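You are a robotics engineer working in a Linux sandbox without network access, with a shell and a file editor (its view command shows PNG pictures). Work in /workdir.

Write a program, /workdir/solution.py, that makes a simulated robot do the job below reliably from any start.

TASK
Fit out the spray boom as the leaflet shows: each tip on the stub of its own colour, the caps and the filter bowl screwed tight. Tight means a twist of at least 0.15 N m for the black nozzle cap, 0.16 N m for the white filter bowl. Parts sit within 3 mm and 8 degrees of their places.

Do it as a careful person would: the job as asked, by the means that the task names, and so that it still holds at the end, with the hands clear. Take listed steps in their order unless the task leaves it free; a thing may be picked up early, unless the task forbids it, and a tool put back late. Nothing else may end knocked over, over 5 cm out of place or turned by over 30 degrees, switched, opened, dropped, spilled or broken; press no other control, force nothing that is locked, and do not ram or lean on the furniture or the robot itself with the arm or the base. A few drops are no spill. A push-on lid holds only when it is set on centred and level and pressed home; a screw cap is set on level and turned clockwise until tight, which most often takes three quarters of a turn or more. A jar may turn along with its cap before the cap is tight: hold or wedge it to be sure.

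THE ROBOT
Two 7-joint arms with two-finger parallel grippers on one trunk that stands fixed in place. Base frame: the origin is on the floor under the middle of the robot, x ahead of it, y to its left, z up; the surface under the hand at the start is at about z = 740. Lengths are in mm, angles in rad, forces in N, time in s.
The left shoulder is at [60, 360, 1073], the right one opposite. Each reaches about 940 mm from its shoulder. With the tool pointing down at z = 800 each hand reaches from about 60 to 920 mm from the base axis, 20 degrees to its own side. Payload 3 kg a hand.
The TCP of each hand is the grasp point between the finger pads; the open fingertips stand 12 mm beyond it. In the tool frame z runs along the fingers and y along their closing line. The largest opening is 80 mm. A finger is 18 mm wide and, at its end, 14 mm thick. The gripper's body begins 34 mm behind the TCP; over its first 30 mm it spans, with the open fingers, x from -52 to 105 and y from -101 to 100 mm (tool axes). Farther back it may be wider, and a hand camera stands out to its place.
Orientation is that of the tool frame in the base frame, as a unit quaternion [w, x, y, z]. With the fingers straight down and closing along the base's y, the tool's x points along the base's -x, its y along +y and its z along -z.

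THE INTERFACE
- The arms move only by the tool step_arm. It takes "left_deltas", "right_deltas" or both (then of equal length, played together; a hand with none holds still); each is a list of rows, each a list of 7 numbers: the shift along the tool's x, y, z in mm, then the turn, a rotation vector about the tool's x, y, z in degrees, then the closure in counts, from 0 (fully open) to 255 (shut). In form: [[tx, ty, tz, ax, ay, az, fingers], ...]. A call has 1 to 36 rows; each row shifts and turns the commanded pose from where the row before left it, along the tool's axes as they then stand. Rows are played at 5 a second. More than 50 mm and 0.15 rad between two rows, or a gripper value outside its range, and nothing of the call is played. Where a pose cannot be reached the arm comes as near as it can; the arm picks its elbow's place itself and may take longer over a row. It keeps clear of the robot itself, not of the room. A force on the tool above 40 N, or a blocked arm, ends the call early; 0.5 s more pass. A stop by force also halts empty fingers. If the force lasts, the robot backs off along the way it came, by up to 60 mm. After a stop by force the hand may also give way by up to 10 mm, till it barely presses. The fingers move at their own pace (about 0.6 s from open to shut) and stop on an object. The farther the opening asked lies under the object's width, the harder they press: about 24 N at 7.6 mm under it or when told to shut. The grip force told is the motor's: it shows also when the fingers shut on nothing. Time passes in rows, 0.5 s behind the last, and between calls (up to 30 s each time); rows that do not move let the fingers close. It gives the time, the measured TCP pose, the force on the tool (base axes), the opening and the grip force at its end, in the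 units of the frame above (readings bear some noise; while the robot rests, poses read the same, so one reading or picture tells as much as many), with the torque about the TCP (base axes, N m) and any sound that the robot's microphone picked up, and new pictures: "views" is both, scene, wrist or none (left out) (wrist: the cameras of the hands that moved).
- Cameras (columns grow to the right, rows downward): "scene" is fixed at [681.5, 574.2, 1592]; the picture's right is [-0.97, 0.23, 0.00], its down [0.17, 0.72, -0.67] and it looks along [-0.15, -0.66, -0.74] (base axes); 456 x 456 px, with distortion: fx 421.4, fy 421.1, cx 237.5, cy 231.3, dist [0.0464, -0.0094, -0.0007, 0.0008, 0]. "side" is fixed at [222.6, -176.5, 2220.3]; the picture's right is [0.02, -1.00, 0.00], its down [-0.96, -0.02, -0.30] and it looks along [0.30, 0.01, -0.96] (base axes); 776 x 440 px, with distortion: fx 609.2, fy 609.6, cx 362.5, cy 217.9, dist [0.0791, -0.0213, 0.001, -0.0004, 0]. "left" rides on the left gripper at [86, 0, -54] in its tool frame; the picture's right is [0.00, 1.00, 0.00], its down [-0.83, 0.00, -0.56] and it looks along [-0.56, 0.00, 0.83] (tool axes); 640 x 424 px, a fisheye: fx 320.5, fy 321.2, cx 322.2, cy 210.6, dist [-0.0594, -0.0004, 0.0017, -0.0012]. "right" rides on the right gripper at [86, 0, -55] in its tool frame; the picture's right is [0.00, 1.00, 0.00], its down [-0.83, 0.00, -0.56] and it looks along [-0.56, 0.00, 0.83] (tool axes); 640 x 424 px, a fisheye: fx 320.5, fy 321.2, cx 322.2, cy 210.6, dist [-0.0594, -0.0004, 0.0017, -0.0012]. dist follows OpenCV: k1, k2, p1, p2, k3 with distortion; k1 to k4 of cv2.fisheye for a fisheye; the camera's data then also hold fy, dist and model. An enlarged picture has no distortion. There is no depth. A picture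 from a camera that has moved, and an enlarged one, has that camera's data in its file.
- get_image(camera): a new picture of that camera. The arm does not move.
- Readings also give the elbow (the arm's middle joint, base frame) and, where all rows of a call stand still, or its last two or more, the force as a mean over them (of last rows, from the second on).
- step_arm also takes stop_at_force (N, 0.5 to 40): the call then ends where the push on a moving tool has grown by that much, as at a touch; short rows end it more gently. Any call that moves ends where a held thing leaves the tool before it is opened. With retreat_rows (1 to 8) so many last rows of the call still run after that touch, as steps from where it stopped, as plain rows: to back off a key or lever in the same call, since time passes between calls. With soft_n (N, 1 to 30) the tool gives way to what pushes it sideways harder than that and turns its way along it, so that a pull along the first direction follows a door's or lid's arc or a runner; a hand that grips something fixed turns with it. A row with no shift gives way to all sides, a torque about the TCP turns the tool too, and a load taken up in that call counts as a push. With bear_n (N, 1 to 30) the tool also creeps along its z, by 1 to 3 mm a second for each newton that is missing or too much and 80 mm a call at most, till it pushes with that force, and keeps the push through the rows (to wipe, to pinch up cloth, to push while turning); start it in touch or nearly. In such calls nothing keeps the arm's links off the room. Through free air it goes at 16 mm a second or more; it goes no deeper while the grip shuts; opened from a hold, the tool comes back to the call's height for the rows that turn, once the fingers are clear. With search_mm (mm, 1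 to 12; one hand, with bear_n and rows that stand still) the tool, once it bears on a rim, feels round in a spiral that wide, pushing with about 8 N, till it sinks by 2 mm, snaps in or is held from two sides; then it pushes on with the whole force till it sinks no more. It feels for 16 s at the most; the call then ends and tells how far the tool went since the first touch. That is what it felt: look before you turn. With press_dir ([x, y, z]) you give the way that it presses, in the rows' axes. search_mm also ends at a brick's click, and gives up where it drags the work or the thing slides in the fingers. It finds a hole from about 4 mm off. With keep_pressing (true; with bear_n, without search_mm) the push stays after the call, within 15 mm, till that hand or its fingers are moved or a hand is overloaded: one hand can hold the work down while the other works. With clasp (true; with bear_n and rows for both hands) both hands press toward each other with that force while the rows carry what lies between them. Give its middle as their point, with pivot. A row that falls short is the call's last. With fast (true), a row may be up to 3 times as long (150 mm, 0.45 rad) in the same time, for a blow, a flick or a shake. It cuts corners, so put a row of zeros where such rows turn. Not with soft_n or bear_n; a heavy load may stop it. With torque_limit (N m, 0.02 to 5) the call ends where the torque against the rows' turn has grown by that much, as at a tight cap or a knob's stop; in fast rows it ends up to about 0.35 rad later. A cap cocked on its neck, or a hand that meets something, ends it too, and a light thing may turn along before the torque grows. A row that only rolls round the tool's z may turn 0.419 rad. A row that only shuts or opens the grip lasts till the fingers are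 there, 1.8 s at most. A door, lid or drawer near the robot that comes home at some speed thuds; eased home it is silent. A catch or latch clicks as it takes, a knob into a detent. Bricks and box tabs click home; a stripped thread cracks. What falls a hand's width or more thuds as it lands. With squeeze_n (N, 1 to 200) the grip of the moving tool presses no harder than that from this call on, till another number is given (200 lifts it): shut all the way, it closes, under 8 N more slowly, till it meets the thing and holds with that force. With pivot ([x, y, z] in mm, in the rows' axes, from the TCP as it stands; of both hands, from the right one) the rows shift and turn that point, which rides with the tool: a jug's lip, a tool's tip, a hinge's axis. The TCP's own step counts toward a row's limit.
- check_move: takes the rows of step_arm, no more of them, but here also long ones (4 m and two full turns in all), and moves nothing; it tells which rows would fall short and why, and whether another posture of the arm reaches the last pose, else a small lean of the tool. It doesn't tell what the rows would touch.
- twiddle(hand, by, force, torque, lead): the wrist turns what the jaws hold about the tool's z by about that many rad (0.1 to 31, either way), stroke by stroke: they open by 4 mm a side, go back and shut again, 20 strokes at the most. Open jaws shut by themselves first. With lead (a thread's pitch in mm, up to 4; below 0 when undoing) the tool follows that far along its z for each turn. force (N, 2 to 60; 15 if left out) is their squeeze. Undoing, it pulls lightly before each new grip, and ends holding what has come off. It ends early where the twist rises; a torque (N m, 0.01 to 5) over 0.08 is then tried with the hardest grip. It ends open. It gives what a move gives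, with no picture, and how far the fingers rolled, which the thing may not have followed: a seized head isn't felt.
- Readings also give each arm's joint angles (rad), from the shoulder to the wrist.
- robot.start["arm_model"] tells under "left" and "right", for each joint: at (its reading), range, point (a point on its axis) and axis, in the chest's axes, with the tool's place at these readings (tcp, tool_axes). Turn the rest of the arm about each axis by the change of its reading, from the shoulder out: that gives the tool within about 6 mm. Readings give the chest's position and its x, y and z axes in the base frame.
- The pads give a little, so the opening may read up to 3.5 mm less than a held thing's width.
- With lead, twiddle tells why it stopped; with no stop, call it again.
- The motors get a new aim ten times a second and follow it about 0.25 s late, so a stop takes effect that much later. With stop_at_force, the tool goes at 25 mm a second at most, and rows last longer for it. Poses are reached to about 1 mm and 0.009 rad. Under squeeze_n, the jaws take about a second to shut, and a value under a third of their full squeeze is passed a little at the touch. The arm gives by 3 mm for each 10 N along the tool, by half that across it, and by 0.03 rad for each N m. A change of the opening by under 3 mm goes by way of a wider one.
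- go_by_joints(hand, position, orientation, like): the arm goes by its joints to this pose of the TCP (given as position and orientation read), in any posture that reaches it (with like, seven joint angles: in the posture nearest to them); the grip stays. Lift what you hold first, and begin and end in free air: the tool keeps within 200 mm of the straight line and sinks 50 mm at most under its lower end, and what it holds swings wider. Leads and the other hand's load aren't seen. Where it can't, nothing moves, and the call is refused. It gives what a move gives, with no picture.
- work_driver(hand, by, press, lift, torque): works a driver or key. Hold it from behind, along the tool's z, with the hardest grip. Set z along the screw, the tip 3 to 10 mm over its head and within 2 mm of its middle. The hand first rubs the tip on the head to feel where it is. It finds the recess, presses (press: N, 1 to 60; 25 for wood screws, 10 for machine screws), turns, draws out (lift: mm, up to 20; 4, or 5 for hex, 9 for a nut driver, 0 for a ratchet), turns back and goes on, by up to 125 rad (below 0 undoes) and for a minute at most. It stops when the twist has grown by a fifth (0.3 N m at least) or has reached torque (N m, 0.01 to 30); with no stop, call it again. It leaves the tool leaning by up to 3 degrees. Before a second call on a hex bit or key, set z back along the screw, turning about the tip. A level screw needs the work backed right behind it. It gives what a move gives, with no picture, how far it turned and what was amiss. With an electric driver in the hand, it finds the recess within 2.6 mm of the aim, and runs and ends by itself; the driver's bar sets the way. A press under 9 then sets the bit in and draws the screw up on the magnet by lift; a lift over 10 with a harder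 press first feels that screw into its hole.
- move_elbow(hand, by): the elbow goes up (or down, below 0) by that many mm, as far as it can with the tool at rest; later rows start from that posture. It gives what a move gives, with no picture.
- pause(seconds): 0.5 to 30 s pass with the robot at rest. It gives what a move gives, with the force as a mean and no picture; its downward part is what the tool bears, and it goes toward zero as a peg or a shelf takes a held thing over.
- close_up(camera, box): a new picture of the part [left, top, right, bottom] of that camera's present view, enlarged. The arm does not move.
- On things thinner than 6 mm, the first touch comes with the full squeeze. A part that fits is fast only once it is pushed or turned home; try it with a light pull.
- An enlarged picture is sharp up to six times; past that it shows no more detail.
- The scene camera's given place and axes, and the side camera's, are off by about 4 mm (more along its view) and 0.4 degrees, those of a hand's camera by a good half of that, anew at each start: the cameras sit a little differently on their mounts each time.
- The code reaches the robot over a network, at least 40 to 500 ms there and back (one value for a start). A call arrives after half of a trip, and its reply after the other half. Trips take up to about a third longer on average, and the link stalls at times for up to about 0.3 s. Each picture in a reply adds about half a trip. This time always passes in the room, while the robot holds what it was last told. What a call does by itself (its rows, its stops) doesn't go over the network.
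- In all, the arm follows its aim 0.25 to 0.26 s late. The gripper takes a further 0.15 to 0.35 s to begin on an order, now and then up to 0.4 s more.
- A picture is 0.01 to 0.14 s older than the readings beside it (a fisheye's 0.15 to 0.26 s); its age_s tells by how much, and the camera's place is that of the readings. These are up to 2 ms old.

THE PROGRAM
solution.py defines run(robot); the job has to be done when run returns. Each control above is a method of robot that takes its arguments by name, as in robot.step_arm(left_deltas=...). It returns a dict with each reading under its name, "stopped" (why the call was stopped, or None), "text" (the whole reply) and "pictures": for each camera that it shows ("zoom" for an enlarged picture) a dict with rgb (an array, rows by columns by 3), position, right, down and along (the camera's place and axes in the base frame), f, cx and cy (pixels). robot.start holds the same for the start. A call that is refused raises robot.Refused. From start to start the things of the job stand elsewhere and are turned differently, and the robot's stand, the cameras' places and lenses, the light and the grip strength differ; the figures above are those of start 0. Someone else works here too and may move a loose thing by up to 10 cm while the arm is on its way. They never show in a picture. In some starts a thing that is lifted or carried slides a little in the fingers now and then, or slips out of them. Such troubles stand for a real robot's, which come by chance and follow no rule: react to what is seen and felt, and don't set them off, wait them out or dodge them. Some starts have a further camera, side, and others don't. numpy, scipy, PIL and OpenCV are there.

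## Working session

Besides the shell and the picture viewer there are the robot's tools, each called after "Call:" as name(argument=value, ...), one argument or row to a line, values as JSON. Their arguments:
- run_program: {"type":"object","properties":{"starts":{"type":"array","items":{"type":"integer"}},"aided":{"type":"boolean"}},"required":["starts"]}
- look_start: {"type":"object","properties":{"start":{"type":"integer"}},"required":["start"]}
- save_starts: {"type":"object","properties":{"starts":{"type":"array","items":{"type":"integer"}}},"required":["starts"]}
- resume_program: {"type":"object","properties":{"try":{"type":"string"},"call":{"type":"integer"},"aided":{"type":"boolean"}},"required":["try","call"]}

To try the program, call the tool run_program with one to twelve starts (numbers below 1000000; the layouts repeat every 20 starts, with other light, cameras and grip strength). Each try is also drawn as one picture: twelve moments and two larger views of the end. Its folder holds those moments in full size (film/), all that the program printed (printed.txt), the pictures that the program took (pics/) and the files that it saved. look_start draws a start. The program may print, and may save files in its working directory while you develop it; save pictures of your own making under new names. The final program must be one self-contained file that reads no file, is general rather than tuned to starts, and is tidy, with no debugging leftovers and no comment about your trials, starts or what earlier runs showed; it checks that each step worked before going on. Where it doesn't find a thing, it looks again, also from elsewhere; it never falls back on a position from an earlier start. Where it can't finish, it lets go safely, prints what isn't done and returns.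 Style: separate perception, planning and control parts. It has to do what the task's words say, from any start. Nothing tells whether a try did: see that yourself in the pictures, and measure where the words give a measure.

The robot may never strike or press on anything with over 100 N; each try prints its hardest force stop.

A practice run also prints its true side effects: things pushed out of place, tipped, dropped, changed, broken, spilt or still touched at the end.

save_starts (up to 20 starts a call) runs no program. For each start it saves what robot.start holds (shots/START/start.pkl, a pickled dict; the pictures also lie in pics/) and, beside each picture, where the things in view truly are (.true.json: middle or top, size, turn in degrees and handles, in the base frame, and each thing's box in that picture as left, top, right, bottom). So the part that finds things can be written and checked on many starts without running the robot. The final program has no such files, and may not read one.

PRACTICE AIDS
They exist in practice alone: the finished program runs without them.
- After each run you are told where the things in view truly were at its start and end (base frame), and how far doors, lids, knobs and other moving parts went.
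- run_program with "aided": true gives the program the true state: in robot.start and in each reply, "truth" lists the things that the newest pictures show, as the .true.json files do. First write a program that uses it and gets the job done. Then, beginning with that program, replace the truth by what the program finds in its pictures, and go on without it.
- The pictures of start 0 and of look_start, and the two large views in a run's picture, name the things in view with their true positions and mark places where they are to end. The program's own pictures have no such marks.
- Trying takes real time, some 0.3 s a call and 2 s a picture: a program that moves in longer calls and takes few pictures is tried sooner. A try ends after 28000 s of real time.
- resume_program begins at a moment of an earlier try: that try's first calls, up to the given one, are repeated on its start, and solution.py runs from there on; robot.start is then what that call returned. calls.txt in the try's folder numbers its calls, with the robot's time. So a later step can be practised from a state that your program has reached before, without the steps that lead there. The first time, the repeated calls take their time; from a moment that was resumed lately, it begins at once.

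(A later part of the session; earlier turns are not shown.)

View /workdir/dev/m.png

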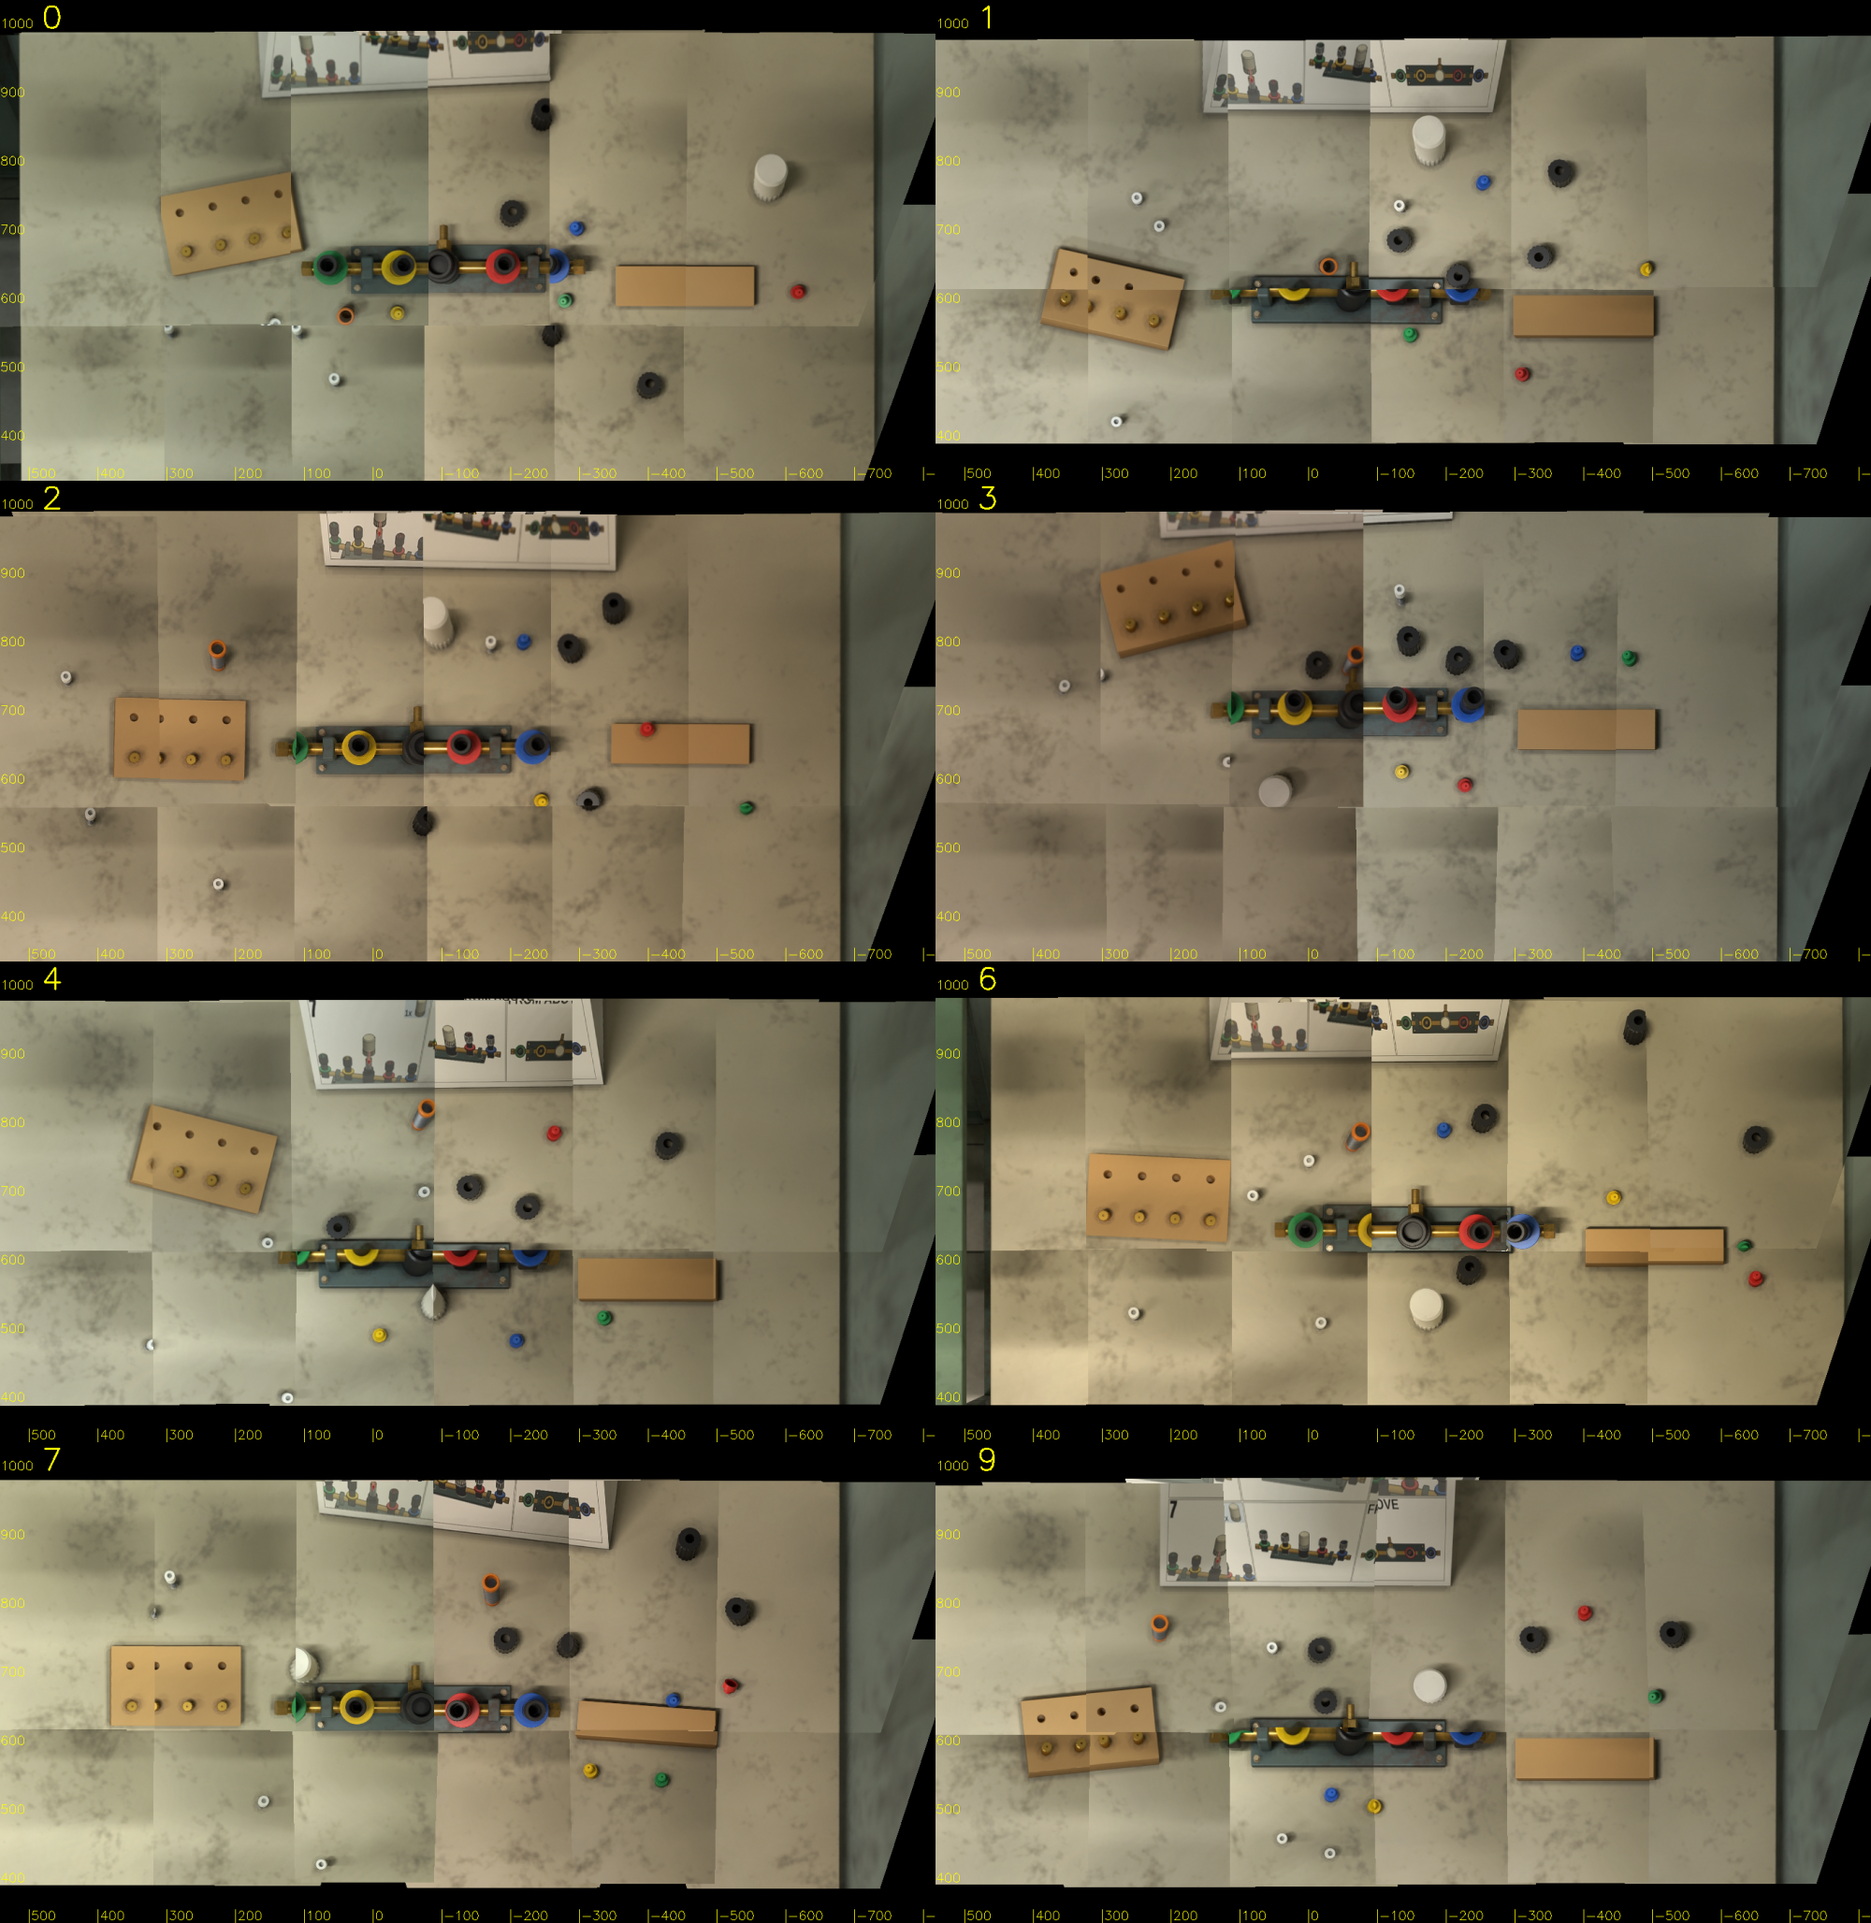

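View /workdir/dev/m2.png

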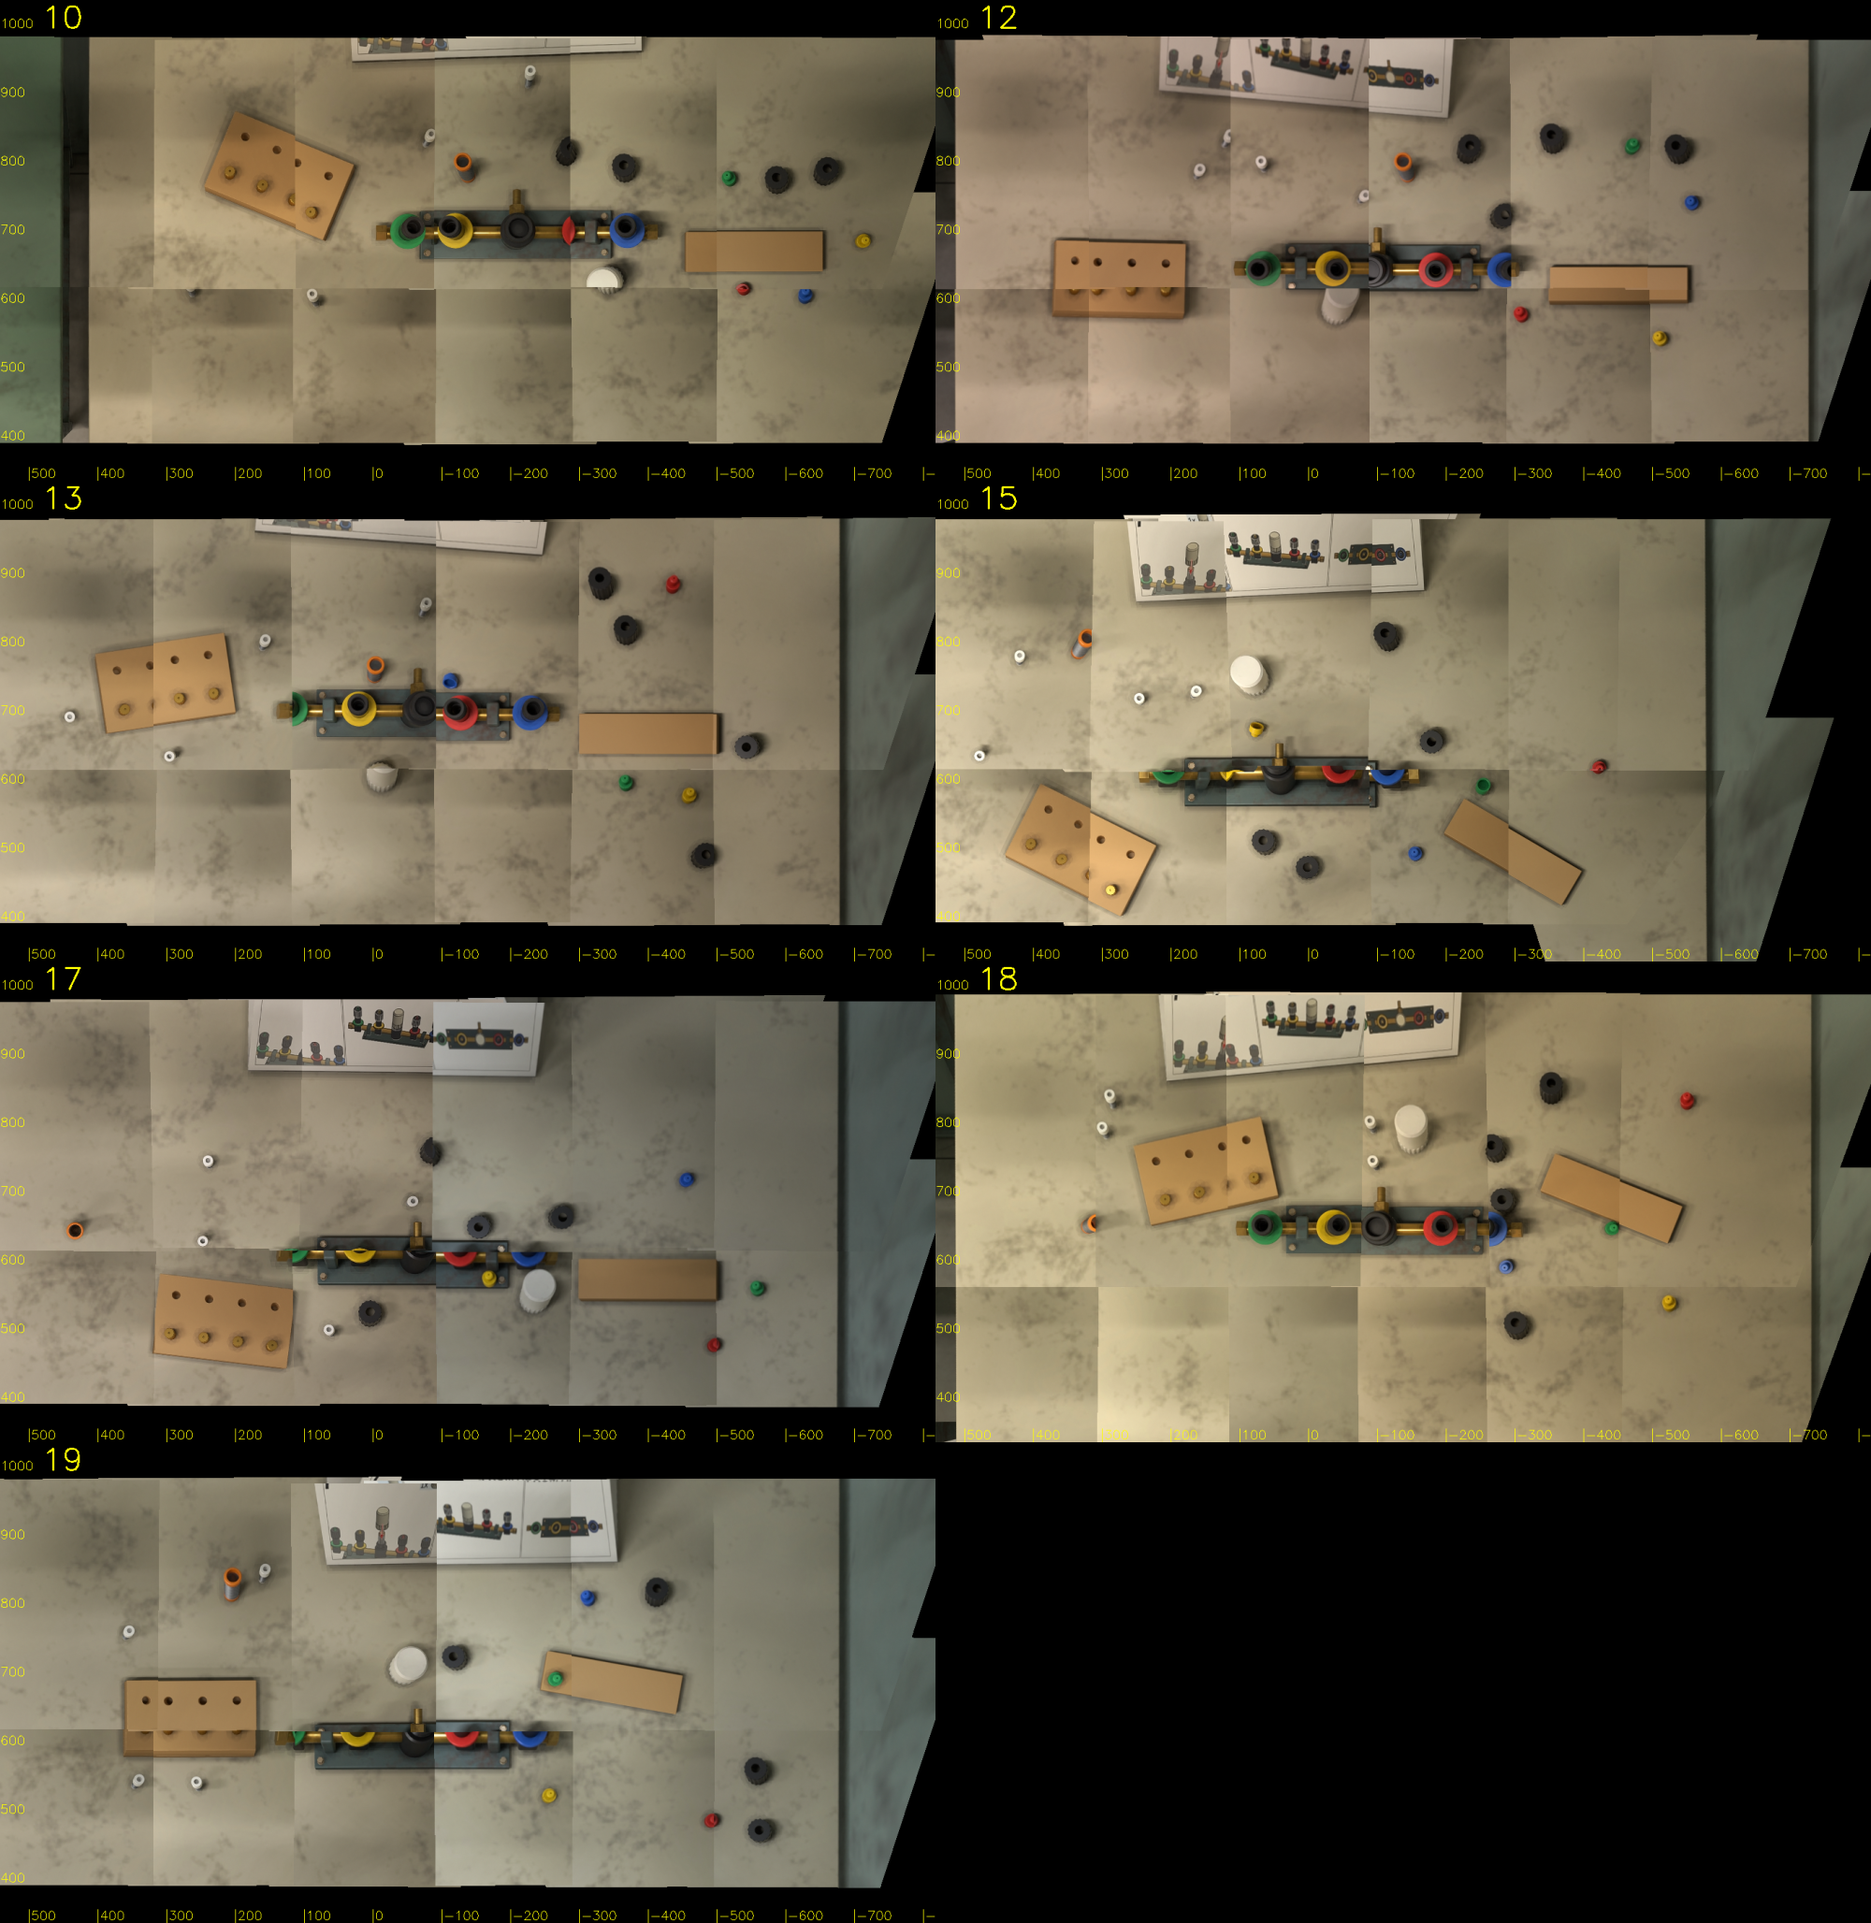

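```bash
cd /workdir; ls; ls dev; cat dev/base.py; cat solution.py
```

```text
dev
pics
runs
shots
solution.py
start0
all.png
ba0.py
baL.npy
baL.png
baR.npy
baR.png
base.py
fit0.py
grip.py
hough.py
hough2.py
m.png
m2.png
mont.py
mosaic.py
stats.py
stats.txt
import numpy as np, cv2, pickle
from scipy.spatial.transform import Rotation as Rot
def pose(r,h):
    q=r[h+'_orientation']; return np.array(r[h+'_position']),Rot.from_quat([q[1],q[2],q[3],q[0]]).as_matrix()
DOWN=np.diag([-1.,1,-1])
def RZ(d): return Rot.from_euler('z',d,degrees=True).as_matrix()
def RY(d): return Rot.from_euler('y',d,degrees=True).as_matrix()
def project(c,P):
    P=np.atleast_2d(P)-c['position']
    x,y,z=P@c['right'],P@c['down'],P@c['along']
    if c.get('model')=='fisheye':
        r=np.hypot(x,y);t=np.arctan2(r,z);k=c['dist']
        td=t*(1+k[0]*t**2+k[1]*t**4+k[2]*t**6+k[3]*t**8); s=td/np.maximum(r,1e-9)
        return np.c_[c['cx']+c['f']*x*s,c['cy']+c['fy']*y*s]
    return np.c_[c['cx']+c['f']*x/z,c['cy']+c.get('fy',c['f'])*y/z]
class B:
    def __init__(s,robot): s.robot=robot; s.r=robot.start; s.g={'left':0,'right':0}; s.cam=dict(robot.start['pictures']); s.log=[]
    def move(s,h,p,R,g=None,step=40,**k):
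        if g is not None: s.g[h]=g
        p0,R0=pose(s.r,h); p=np.array(p,float)
        rv=Rot.from_matrix(R0.T@R).as_rotvec()
        n=int(max(1,np.ceil(np.linalg.norm(p-p0)/step),np.ceil(np.linalg.norm(rv)/.14)))
        rows=[];Rc=R0
        for i in range(n):
            rows.append(list(Rc.T@(p-p0)/n)+list(np.degrees(rv/n))+[s.g[h]]); Rc=Rc@Rot.from_rotvec(rv/n).as_matrix()
        s.r=s.robot.step_arm(**{h+'_deltas':rows},**k); s.cam.update(s.r['pictures']); s.show(h,p)
        return s.r
    def show(s,h,p=None):
        r=s.r; print(r['clock'],h,None if p is None else np.round(p,1),r[h+'_position'],r[h+'_orientation'],r[h+'_force'],r[h+'_ft_torque'],r[h+'_opening'],r[h+'_grip_force'],r['stopped'])
    def zoom(s,h,P,half=54):
        u,v=project(s.cam[h],np.array(P,float))[0]
        u=np.clip(u,half,640-half);v=np.clip(v,half,424-half)
        r=s.robot.close_up(camera=h,box=[int(u-half),int(v-half),int(u+half),int(v+half)])
        z=r['pictures']['zoom']; print('zoom',P,z['rgb'].shape,z['f'],z['cx'],z['cy'])
        return z
import numpy as np, cv2, pickle
from scipy.spatial.transform import Rotation as Rot
def pose(r,h):
    q=r[h+'_orientation']; return np.array(r[h+'_position']),Rot.from_quat([q[1],q[2],q[3],q[0]]).as_matrix()
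DOWN=np.diag([-1.,1,-1])
def RZ(d): return Rot.from_euler('z',d,degrees=True).as_matrix()
def RY(d): return Rot.from_euler('y',d,degrees=True).as_matrix()
def project(c,P):
    P=np.atleast_2d(P)-c['position']
    x,y,z=P@c['right'],P@c['down'],P@c['along']
    if c.get('model')=='fisheye':
        r=np.hypot(x,y);t=np.arctan2(r,z);k=c['dist']
        td=t*(1+k[0]*t**2+k[1]*t**4+k[2]*t**6+k[3]*t**8); s=td/np.maximum(r,1e-9)
        return np.c_[c['cx']+c['f']*x*s,c['cy']+c['fy']*y*s]
    return np.c_[c['cx']+c['f']*x/z,c['cy']+c.get('fy',c['f'])*y/z]
class B:
    def __init__(s,robot): s.robot=robot; s.r=robot.start; s.g={'left':0,'right':0}; s.cam=dict(robot.start['pictures']); s.log=[]
    def move(s,h,p,R,g=None,step=40,**k):
        if g is not None: s.g[h]=g
        p0,R0=pose(s.r,h); p=np.array(p,float)
        rv=Rot.from_matrix(R0.T@R).as_rotvec()
        n=int(max(1,np.ceil(np.linalg.norm(p-p0)/step),np.ceil(np.linalg.norm(rv)/.14)))
        rows=[];Rc=R0
        for i in range(n):
            rows.append(list(Rc.T@(p-p0)/n)+list(np.degrees(rv/n))+[s.g[h]]); Rc=Rc@Rot.from_rotvec(rv/n).as_matrix()
        s.r=s.robot.step_arm(**{h+'_deltas':rows},**k); s.cam.update(s.r['pictures']); s.show(h,p)
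        return s.r
    def show(s,h,p=None):
        r=s.r; print(r['clock'],h,None if p is None else np.round(p,1),r[h+'_position'],r[h+'_orientation'],r[h+'_force'],r[h+'_ft_torque'],r[h+'_opening'],r[h+'_grip_force'],r['stopped'])
    def zoom(s,h,P,half=54):
        u,v=project(s.cam[h],np.array(P,float))[0]
        u=np.clip(u,half,640-half);v=np.clip(v,half,424-half)
        r=s.robot.close_up(camera=h,box=[int(u-half),int(v-half),int(u+half),int(v+half)])
        z=r['pictures']['zoom']; print('zoom',P,z['rgb'].shape,z['f'],z['cx'],z['cy'])
        return z
def run(robot):
    b=B(robot); D=[]; b.show=lambda *a:None
    for h,ys in (('left',(10,215,420)),('right',(-190,-395,-600))):
        o='right' if h=='left' else 'left'
        b.move(o,[400,450 if o=='left' else -450,1020],DOWN)
        for x,y in [(430,y) for y in ys[::-1]]+[(655,y) for y in ys]:
            b.move(h,[x+86,y,1000],DOWN)
            D.append((h,robot.close_up(camera=h,box=[182,10,462,290])['pictures']['zoom']))
    pickle.dump(D,open('D.pkl','wb'))
```

```bash
cd /workdir; cat dev/fit0.py; cat dev/ba0.py; cat dev/stats.txt | head -80
```

```text
import numpy as np, cv2, pickle
from scipy.spatial.transform import Rotation as Rot
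from scipy.optimize import least_squares
def unit(v): return v/np.linalg.norm(v,axis=-1,keepdims=True)
class View:
    def __init__(s,pic):
        s.pic=pic; s.rgb=pic['rgb']; s.img=cv2.GaussianBlur(np.sqrt(s.rgb.astype(np.float32)+8)*16,(0,0),1.0)
        s.p0=np.array(pic['position']); s.R0=Rot.from_matrix(np.c_[pic['right'],pic['down'],pic['along']]).as_matrix()
        s.set(np.zeros(6))
    def set(s,d): s.p=s.p0+s.R0@d[:3]; s.R=s.R0@Rot.from_rotvec(d[3:]*1e-2).as_matrix()
    def proj(s,X):
        c=(X-s.p)@s.R
        return c[...,:2]/c[...,2:]*s.pic['f']+[s.pic['cx'],s.pic['cy']]
    def strength(s,u,n,offs):
        pts=u[:,None]+n[:,None]*offs[None,:,None]
        v=cv2.remap(s.img,pts[...,0].astype(np.float32),pts[...,1].astype(np.float32),cv2.INTER_LINEAR,borderMode=cv2.BORDER_REPLICATE)
        return np.linalg.norm(np.gradient(v,axis=1),axis=2)
    def normals(s,X,T):
        u=s.proj(X); t=unit(s.proj(X+.01*T)-u); return u,np.c_[-t[:,1],t[:,0]]
    def match(s,X,T,reach):
        u,n=s.normals(X,T); offs=np.arange(-reach-1,reach+2.)
        g=s.strength(u,n,offs)
        mid=g[:,1:-1]; pk=(mid>=g[:,:-2])&(mid>g[:,2:])
        sc=pk*mid*np.exp(-.5*(offs[1:-1]/reach)**2*2)
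        k=sc.argmax(1)+1; i=np.arange(len(u)); a,b,c=g[i,k-1],g[i,k],g[i,k+1]
        o=offs[k]+np.clip(.5*(a-c)/np.minimum(a-2*b+c,-1e-6),-.5,.5)
        w=np.where(sc.max(1)>0,b**2/(b**2+9),0)*((u>4)&(u<635)).all(1)
        return u+n*o[:,None],n,w
def section(poly):
    m=np.zeros((1400,400),np.uint8); cv2.fillPoly(m,[np.int32(np.round(np.array(poly)*10+[0,700]))],1); return cv2.erode(m,np.ones((5,5)))
def visible(m,L,eye):
    d=unit(eye-L); t=np.geomspace(.5,80,60)
    P=L[:,None]+d[:,None]*t[None,:,None]
    r=np.hypot(P[...,0],P[...,1]); z=P[...,2]
    return ~m[np.clip(z*10+700,0,1399).astype(int),np.clip(r*10,0,399).astype(int)].any(1)
def circ(r,z,a): return np.c_[r*np.cos(a),r*np.sin(a),z+0*a],np.c_[-np.sin(a),np.cos(a),0*a]
def draw(v,X,col=(0,255,255)):
    im=v.rgb[...,::-1].copy()
    for u in v.proj(X):
        if 0<=u[0]<639 and 0<=u[1]<639: cv2.circle(im,(int(u[0]*16),int(u[1]*16)),12,col,-1,cv2.LINE_AA,4)
    return im
def tile(ims,cols,w):
    ims=[cv2.resize(i,(w,int(w*i.shape[0]/i.shape[1])),interpolation=cv2.INTER_AREA) for i in ims]
    H=max(i.shape[0] for i in ims); ims=[np.pad(i,((0,H-i.shape[0]),(0,0),(0,0))) for i in ims]
    while len(ims)%cols: ims.append(ims[0]*0)
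    return np.vstack([np.hstack(ims[i:i+cols]) for i in range(0,len(ims),cols)])
from fit0 import *
import sys
np.set_printoptions(precision=2,suppress=True,linewidth=150)
def go(D,C,name):
    tags=list(C); V=[(tags.index(d[0]),View(d[3])) for d in D if d[0] in C]
    # circles r,z relative to ring top
    cs=np.array([[21.9,-.3],[22,-3],[12,0],[10.85,33],[8.15,33],[7.35,32],[12,31]],float)
    x=np.r_[np.zeros(6),np.ravel([C[t] for t in tags]),cs.ravel()]; n=len(tags); x0=x.copy()
    a=np.linspace(0,2*np.pi,120,endpoint=False)
    for it,reach in enumerate((40,30,25,20,15,13,13,8,6,5,4,4,3,3,3,3)):
        cs=x[6+3*n:].reshape(-1,2); top=cs[3,1]; rr=cs[0,0]; rs=cs[2,0]
        m=section([(0,-3),(22,-3),(22,0),(rs,0),cs[6],cs[3],cs[4],cs[5],(7.5,20),(0,20)])
        M=[]
        for k,v in V:
            v.set(x[:6]); c=x[6+3*k:9+3*k]
            for j,(r,z) in enumerate(cs):
                if reach>15 and j not in(0,2,3): continue
                L,T=circ(r,z,a); ok=visible(m,L,v.p-c)
                if ok.sum(): M.append((k,v,j,a[ok])+v.match(c+L[ok],T[ok],reach))
        def res(x):
            out=[]
            for k,v in V: v.set(x[:6])
            for k,v,j,aa,u,nn,w in M:
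                r,z=x[6+3*n+2*j:8+3*n+2*j]
                out.append(w*((v.proj(x[6+3*k:9+3*k]+circ(r,z,aa)[0])-u)*nn).sum(1))
            pr=np.r_[x[:6]*[1,1,1,10,10,10]*(3 if reach>8 else .5),(x-x0)[6+3*n:]*(300 if reach>4 else 3),100*x[11+3*n]]
            o=np.concatenate(out); f=max(reach/4,1); return np.r_[np.sign(o)*f*np.sqrt(np.log1p((o/f)**2)),pr]
        s=least_squares(res,x,max_nfev=8); x=s.x
        print(reach,np.median(abs(s.fun)).round(2),x[:6],x[6:6+3*n])
    print(x[6+3*n:].reshape(-1,2))
    ims=[]
    for k,v in V:
        v.set(x[:6]); X=np.vstack([x[6+3*k:9+3*k]+circ(*x[6+3*n+2*j:8+3*n+2*j],aa)[0] for kk,vv,j,aa,*_ in M if vv is v]); ims.append(draw(v,X))
        # per view shift
        A=np.vstack([nn*w[:,None] for kk,vv,j,aa,u,nn,w in M if vv is v]); b=np.concatenate([w*((v.proj(x[6+3*k:9+3*k]+circ(*x[6+3*n+2*j:8+3*n+2*j],aa)[0])-u)*nn).sum(1) for kk,vv,j,aa,u,nn,w in M if vv is v])
        print('view shift px',np.linalg.lstsq(A,b,rcond=None)[0])
    cv2.imwrite(name+'.png',tile(ims,4,480)); np.save(name+'.npy',x)
go(pickle.load(open('../runs/007_start0/D.pkl','rb')),{'green':[649.2,55.5,783],'yellow':[649.8,-31.5,783]},'baL')
go(pickle.load(open('../runs/006_start0/D.pkl','rb')),{'red':[649.7,-187.5,783],'blue':[649.7,-274.5,783]},'baR')
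START 0 ['scene', 'right', 'left', 'side'] [534.1, 117.7, 1034.5] [551.2, -391.8, 1024.8] [-0.0, 0.1, 1072.7]
    black nozzle cap [476.0, -402.0, 751.0] [32.0, 32.0, 22.0] -101.0 0 [740.0, 762.0] 
    black nozzle cap [727.0, -201.0, 751.0] [32.0, 32.0, 22.0] 145.0 0 [740.0, 762.0] 
    black nozzle cap [866.0, -247.0, 751.0] [32.0, 32.0, 22.0] -99.0 0 [740.0, 762.0] 
    blue nozzle tip [707.0, -299.0, 748.0] [19.0, 19.0, 17.0] -74.0 0 [740.0, 757.0] 
    brass swirl core [674.0, 263.0, 766.0] [14.0, 14.0, 12.0] -79.0 0 [760.0, 772.0] 
    brass swirl core [683.0, 218.0, 766.0] [14.0, 14.0, 12.0] -79.0 0 [760.0, 772.0] 
    brass swirl core [692.0, 173.0, 766.0] [14.0, 14.0, 12.0] -79.0 0 [760.0, 772.0] 
    brass swirl core [700.0, 128.0, 766.0] [14.0, 14.0, 12.0] -79.0 0 [760.0, 772.0] 
    green nozzle tip [604.0, -283.0, 748.0] [19.0, 19.0, 17.0] 124.0 0 [740.0, 757.0] 
    orange filter screen [588.0, 36.0, 762.0] [22.0, 21.0, 44.0] -105.0 0 [740.0, 784.0] 
    red nozzle tip [617.0, -617.0, 748.0] [19.0, 19.0, 17.0] -71.0 0 [740.0, 757.0] 
    white nozzle strainer [484.0, 53.0, 753.0] [14.0, 14.0, 26.0] -52.0 0 [740.0, 766.0] 
    white nozzle strainer [554.0, 104.0, 753.0] [14.0, 14.0, 26.0] 9.0 0 [740.0, 766.0] 
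    white nozzle strainer [556.0, 291.0, 753.0] [14.0, 14.0, 26.0] -171.0 0 [740.0, 766.0] 
    white nozzle strainer [577.0, 144.0, 753.0] [14.0, 14.0, 26.0] -161.0 0 [740.0, 766.0] 
    yellow nozzle tip [588.0, -36.0, 748.0] [19.0, 19.0, 17.0] 121.0 0 [740.0, 757.0] 
START 1 ['scene', 'right', 'left', 'side'] [595.2, 285.6, 1041.2] [610.6, -237.0, 1114.7] [0.2, -0.1, 1073.0]
    black nozzle cap [665.0, -341.0, 751.0] [32.0, 32.0, 22.0] -40.0 0 [740.0, 762.0] 
    black nozzle cap [688.0, -138.0, 751.0] [32.0, 32.0, 22.0] 18.0 0 [740.0, 762.0] 
    black nozzle cap [782.0, -369.0, 751.0] [32.0, 32.0, 22.0] -26.0 0 [740.0, 762.0] 
    blue nozzle tip [772.0, -257.0, 748.0] [19.0, 19.0, 17.0] -133.0 0 [740.0, 757.0] 
    brass swirl core [558.0, 222.0, 766.0] [14.0, 14.0, 12.0] -103.0 0 [760.0, 772.0] 
    brass swirl core [568.0, 266.0, 766.0] [14.0, 14.0, 12.0] -103.0 0 [760.0, 772.0] 
    brass swirl core [578.0, 311.0, 766.0] [14.0, 14.0, 12.0] -103.0 0 [760.0, 772.0] 
    brass swirl core [588.0, 356.0, 766.0] [14.0, 14.0, 12.0] -103.0 0 [760.0, 772.0] 
    green nozzle tip [549.0, -156.0, 748.0] [19.0, 19.0, 17.0] 171.0 0 [740.0, 757.0] 
    orange filter screen [650.0, -25.0, 762.0] [22.0, 21.0, 44.0] -123.0 0 [740.0, 784.0] 
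    red nozzle tip [493.0, -316.0, 748.0] [19.0, 19.0, 17.0] 148.0 0 [740.0, 757.0] 
    white nozzle strainer [424.0, 272.0, 753.0] [14.0, 14.0, 26.0] 136.0 0 [740.0, 766.0] 
    white nozzle strainer [706.0, 213.0, 753.0] [14.0, 14.0, 26.0] 171.0 0 [740.0, 766.0] 
    white nozzle strainer [734.0, -140.0, 753.0] [14.0, 14.0, 26.0] -20.0 0 [740.0, 766.0] 
    white nozzle strainer [744.0, 243.0, 753.0] [14.0, 14.0, 26.0] 29.0 0 [740.0, 766.0] 
    yellow nozzle tip [648.0, -494.0, 748.0] [19.0, 19.0, 17.0] 6.0 0 [740.0, 757.0] 
START 2 ['scene', 'right', 'left', 'side'] [498.8, 186.2, 1087.6] [597.5, -211.9, 1086.5] [-0.0, -0.0, 1073.3]
    black nozzle cap [540.0, -73.0, 751.0] [32.0, 32.0, 22.0] 119.0 0 [740.0, 762.0] 
    black nozzle cap [576.0, -316.0, 751.0] [32.0, 32.0, 22.0] 162.0 0 [740.0, 762.0] 
    black nozzle cap [848.0, -350.0, 751.0] [32.0, 32.0, 22.0] -87.0 0 [740.0, 762.0] 
    blue nozzle tip [805.0, -219.0, 748.0] [19.0, 19.0, 17.0] -111.0 0 [740.0, 757.0] 
    brass swirl core [635.0, 212.0, 766.0] [14.0, 14.0, 12.0] -91.0 0 [760.0, 772.0] 
    brass swirl core [636.0, 258.0, 766.0] [14.0, 14.0, 12.0] -91.0 0 [760.0, 772.0] 
    brass swirl core [637.0, 304.0, 766.0] [14.0, 14.0, 12.0] -91.0 0 [760.0, 772.0] 
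    brass swirl core [638.0, 350.0, 766.0] [14.0, 14.0, 12.0] -91.0 0 [760.0, 772.0] 
    green nozzle tip [564.0, -542.0, 748.0] [19.0, 19.0, 17.0] 84.0 0 [740.0, 757.0] 
    orange filter screen [777.0, 223.0, 762.0] [22.0, 21.0, 44.0] 154.0 0 [740.0, 784.0] 
    red nozzle tip [677.0, -396.0, 760.0] [19.0, 19.0, 17.0] -92.0 0 [752.0, 769.0] 
    white nozzle strainer [450.0, 223.0, 753.0] [14.0, 14.0, 26.0] -100.0 0 [740.0, 766.0] 
    white nozzle strainer [545.0, 410.0, 753.0] [14.0, 14.0, 26.0] 91.0 0 [740.0, 766.0] 
    white nozzle strainer [748.0, 442.0, 753.0] [14.0, 14.0, 26.0] -114.0 0 [740.0, 766.0] 
    white nozzle strainer [795.0, -172.0, 753.0] [14.0, 14.0, 26.0] 153.0 0 [740.0, 766.0] 
    yellow nozzle tip [577.0, -244.0, 748.0] [19.0, 19.0, 17.0] 127.0 0 [740.0, 757.0] 
START 3 ['scene', 'right', 'left', 'side'] [506.5, 252.5, 1029.6] [587.2, -273.3, 1108.6] [-0.2, 0.1, 1073.0]
    black nozzle cap [768.0, -12.0, 751.0] [32.0, 32.0, 22.0] 2.0 0 [740.0, 762.0] 
    black nozzle cap [770.0, -214.0, 751.0] [32.0, 32.0, 22.0] 56.0 0 [740.0, 762.0] 
    black nozzle cap [779.0, -288.0, 751.0] [32.0, 32.0, 22.0] 48.0 0 [740.0, 762.0] 
    blue nozzle tip [785.0, -388.0, 748.0] [19.0, 19.0, 17.0] -151.0 0 [740.0, 757.0] 
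    brass swirl core [815.0, 253.0, 766.0] [14.0, 14.0, 12.0] -76.0 0 [760.0, 772.0] 
    brass swirl core [826.0, 209.0, 766.0] [14.0, 14.0, 12.0] -76.0 0 [760.0, 772.0] 
    brass swirl core [837.0, 164.0, 766.0] [14.0, 14.0, 12.0] -76.0 0 [760.0, 772.0] 
    brass swirl core [849.0, 119.0, 766.0] [14.0, 14.0, 12.0] -76.0 0 [760.0, 772.0] 
    green nozzle tip [777.0, -466.0, 748.0] [19.0, 19.0, 17.0] 150.0 0 [740.0, 757.0] 
    orange filter screen [768.0, -60.0, 762.0] [22.0, 21.0, 44.0] -142.0 0 [740.0, 784.0] 
    red nozzle tip [596.0, -226.0, 748.0] [19.0, 19.0, 17.0] 124.0 0 [740.0, 757.0] 
    white nozzle strainer [631.0, 121.0, 753.0] [14.0, 14.0, 26.0] -88.0 0 [740.0, 766.0] 
    white nozzle strainer [735.0, 357.0, 753.0] [14.0, 14.0, 26.0] -69.0 0 [740.0, 766.0] 
    white nozzle strainer [751.0, 296.0, 753.0] [14.0, 14.0, 26.0] -124.0 0 [740.0, 766.0] 
    white nozzle strainer [858.0, -135.0, 753.0] [14.0, 14.0, 26.0] -18.0 0 [740.0, 766.0] 
    yellow nozzle tip [615.0, -137.0, 748.0] [19.0, 19.0, 17.0] 128.0 0 [740.0, 757.0] 
START 4 ['scene', 'right', 'left', 'side'] [476.3, 191.9, 1009.3] [470.0, -267.1, 1038.1] [-0.1, -0.2, 1072.9]
    black nozzle cap [653.0, 50.0, 751.0] [32.0, 32.0, 22.0] 9.0 0 [740.0, 762.0] 
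    black nozzle cap [684.0, -224.0, 751.0] [32.0, 32.0, 22.0] -123.0 0 [740.0, 762.0] 
    black nozzle cap [769.0, -427.0, 751.0] [32.0, 32.0, 22.0] -172.0 0 [740.0, 762.0] 
    blue nozzle tip [491.0, -210.0, 748.0] [19.0, 19.0, 17.0] -78.0 0 [740.0, 757.0] 
    brass swirl core [705.0, 189.0, 766.0] [14.0, 14.0, 12.0] -104.0 0 [760.0, 772.0] 
    brass swirl core [717.0, 233.0, 766.0] [14.0, 14.0, 12.0] -104.0 0 [760.0, 772.0] 
    brass swirl core [728.0, 278.0, 766.0] [14.0, 14.0, 12.0] -104.0 0 [760.0, 772.0] 
    brass swirl core [739.0, 322.0, 766.0] [14.0, 14.0, 12.0] -104.0 0 [760.0, 772.0] 
    green nozzle tip [522.0, -340.0, 748.0] [19.0, 19.0, 17.0] -54.0 0 [740.0, 757.0] 
    orange filter screen [805.0, -67.0, 762.0] [22.0, 21.0, 44.0] -15.0 0 [740.0, 784.0] 
    red nozzle tip [791.0, -263.0, 748.0] [19.0, 19.0, 17.0] 14.0 0 [740.0, 757.0] 
```

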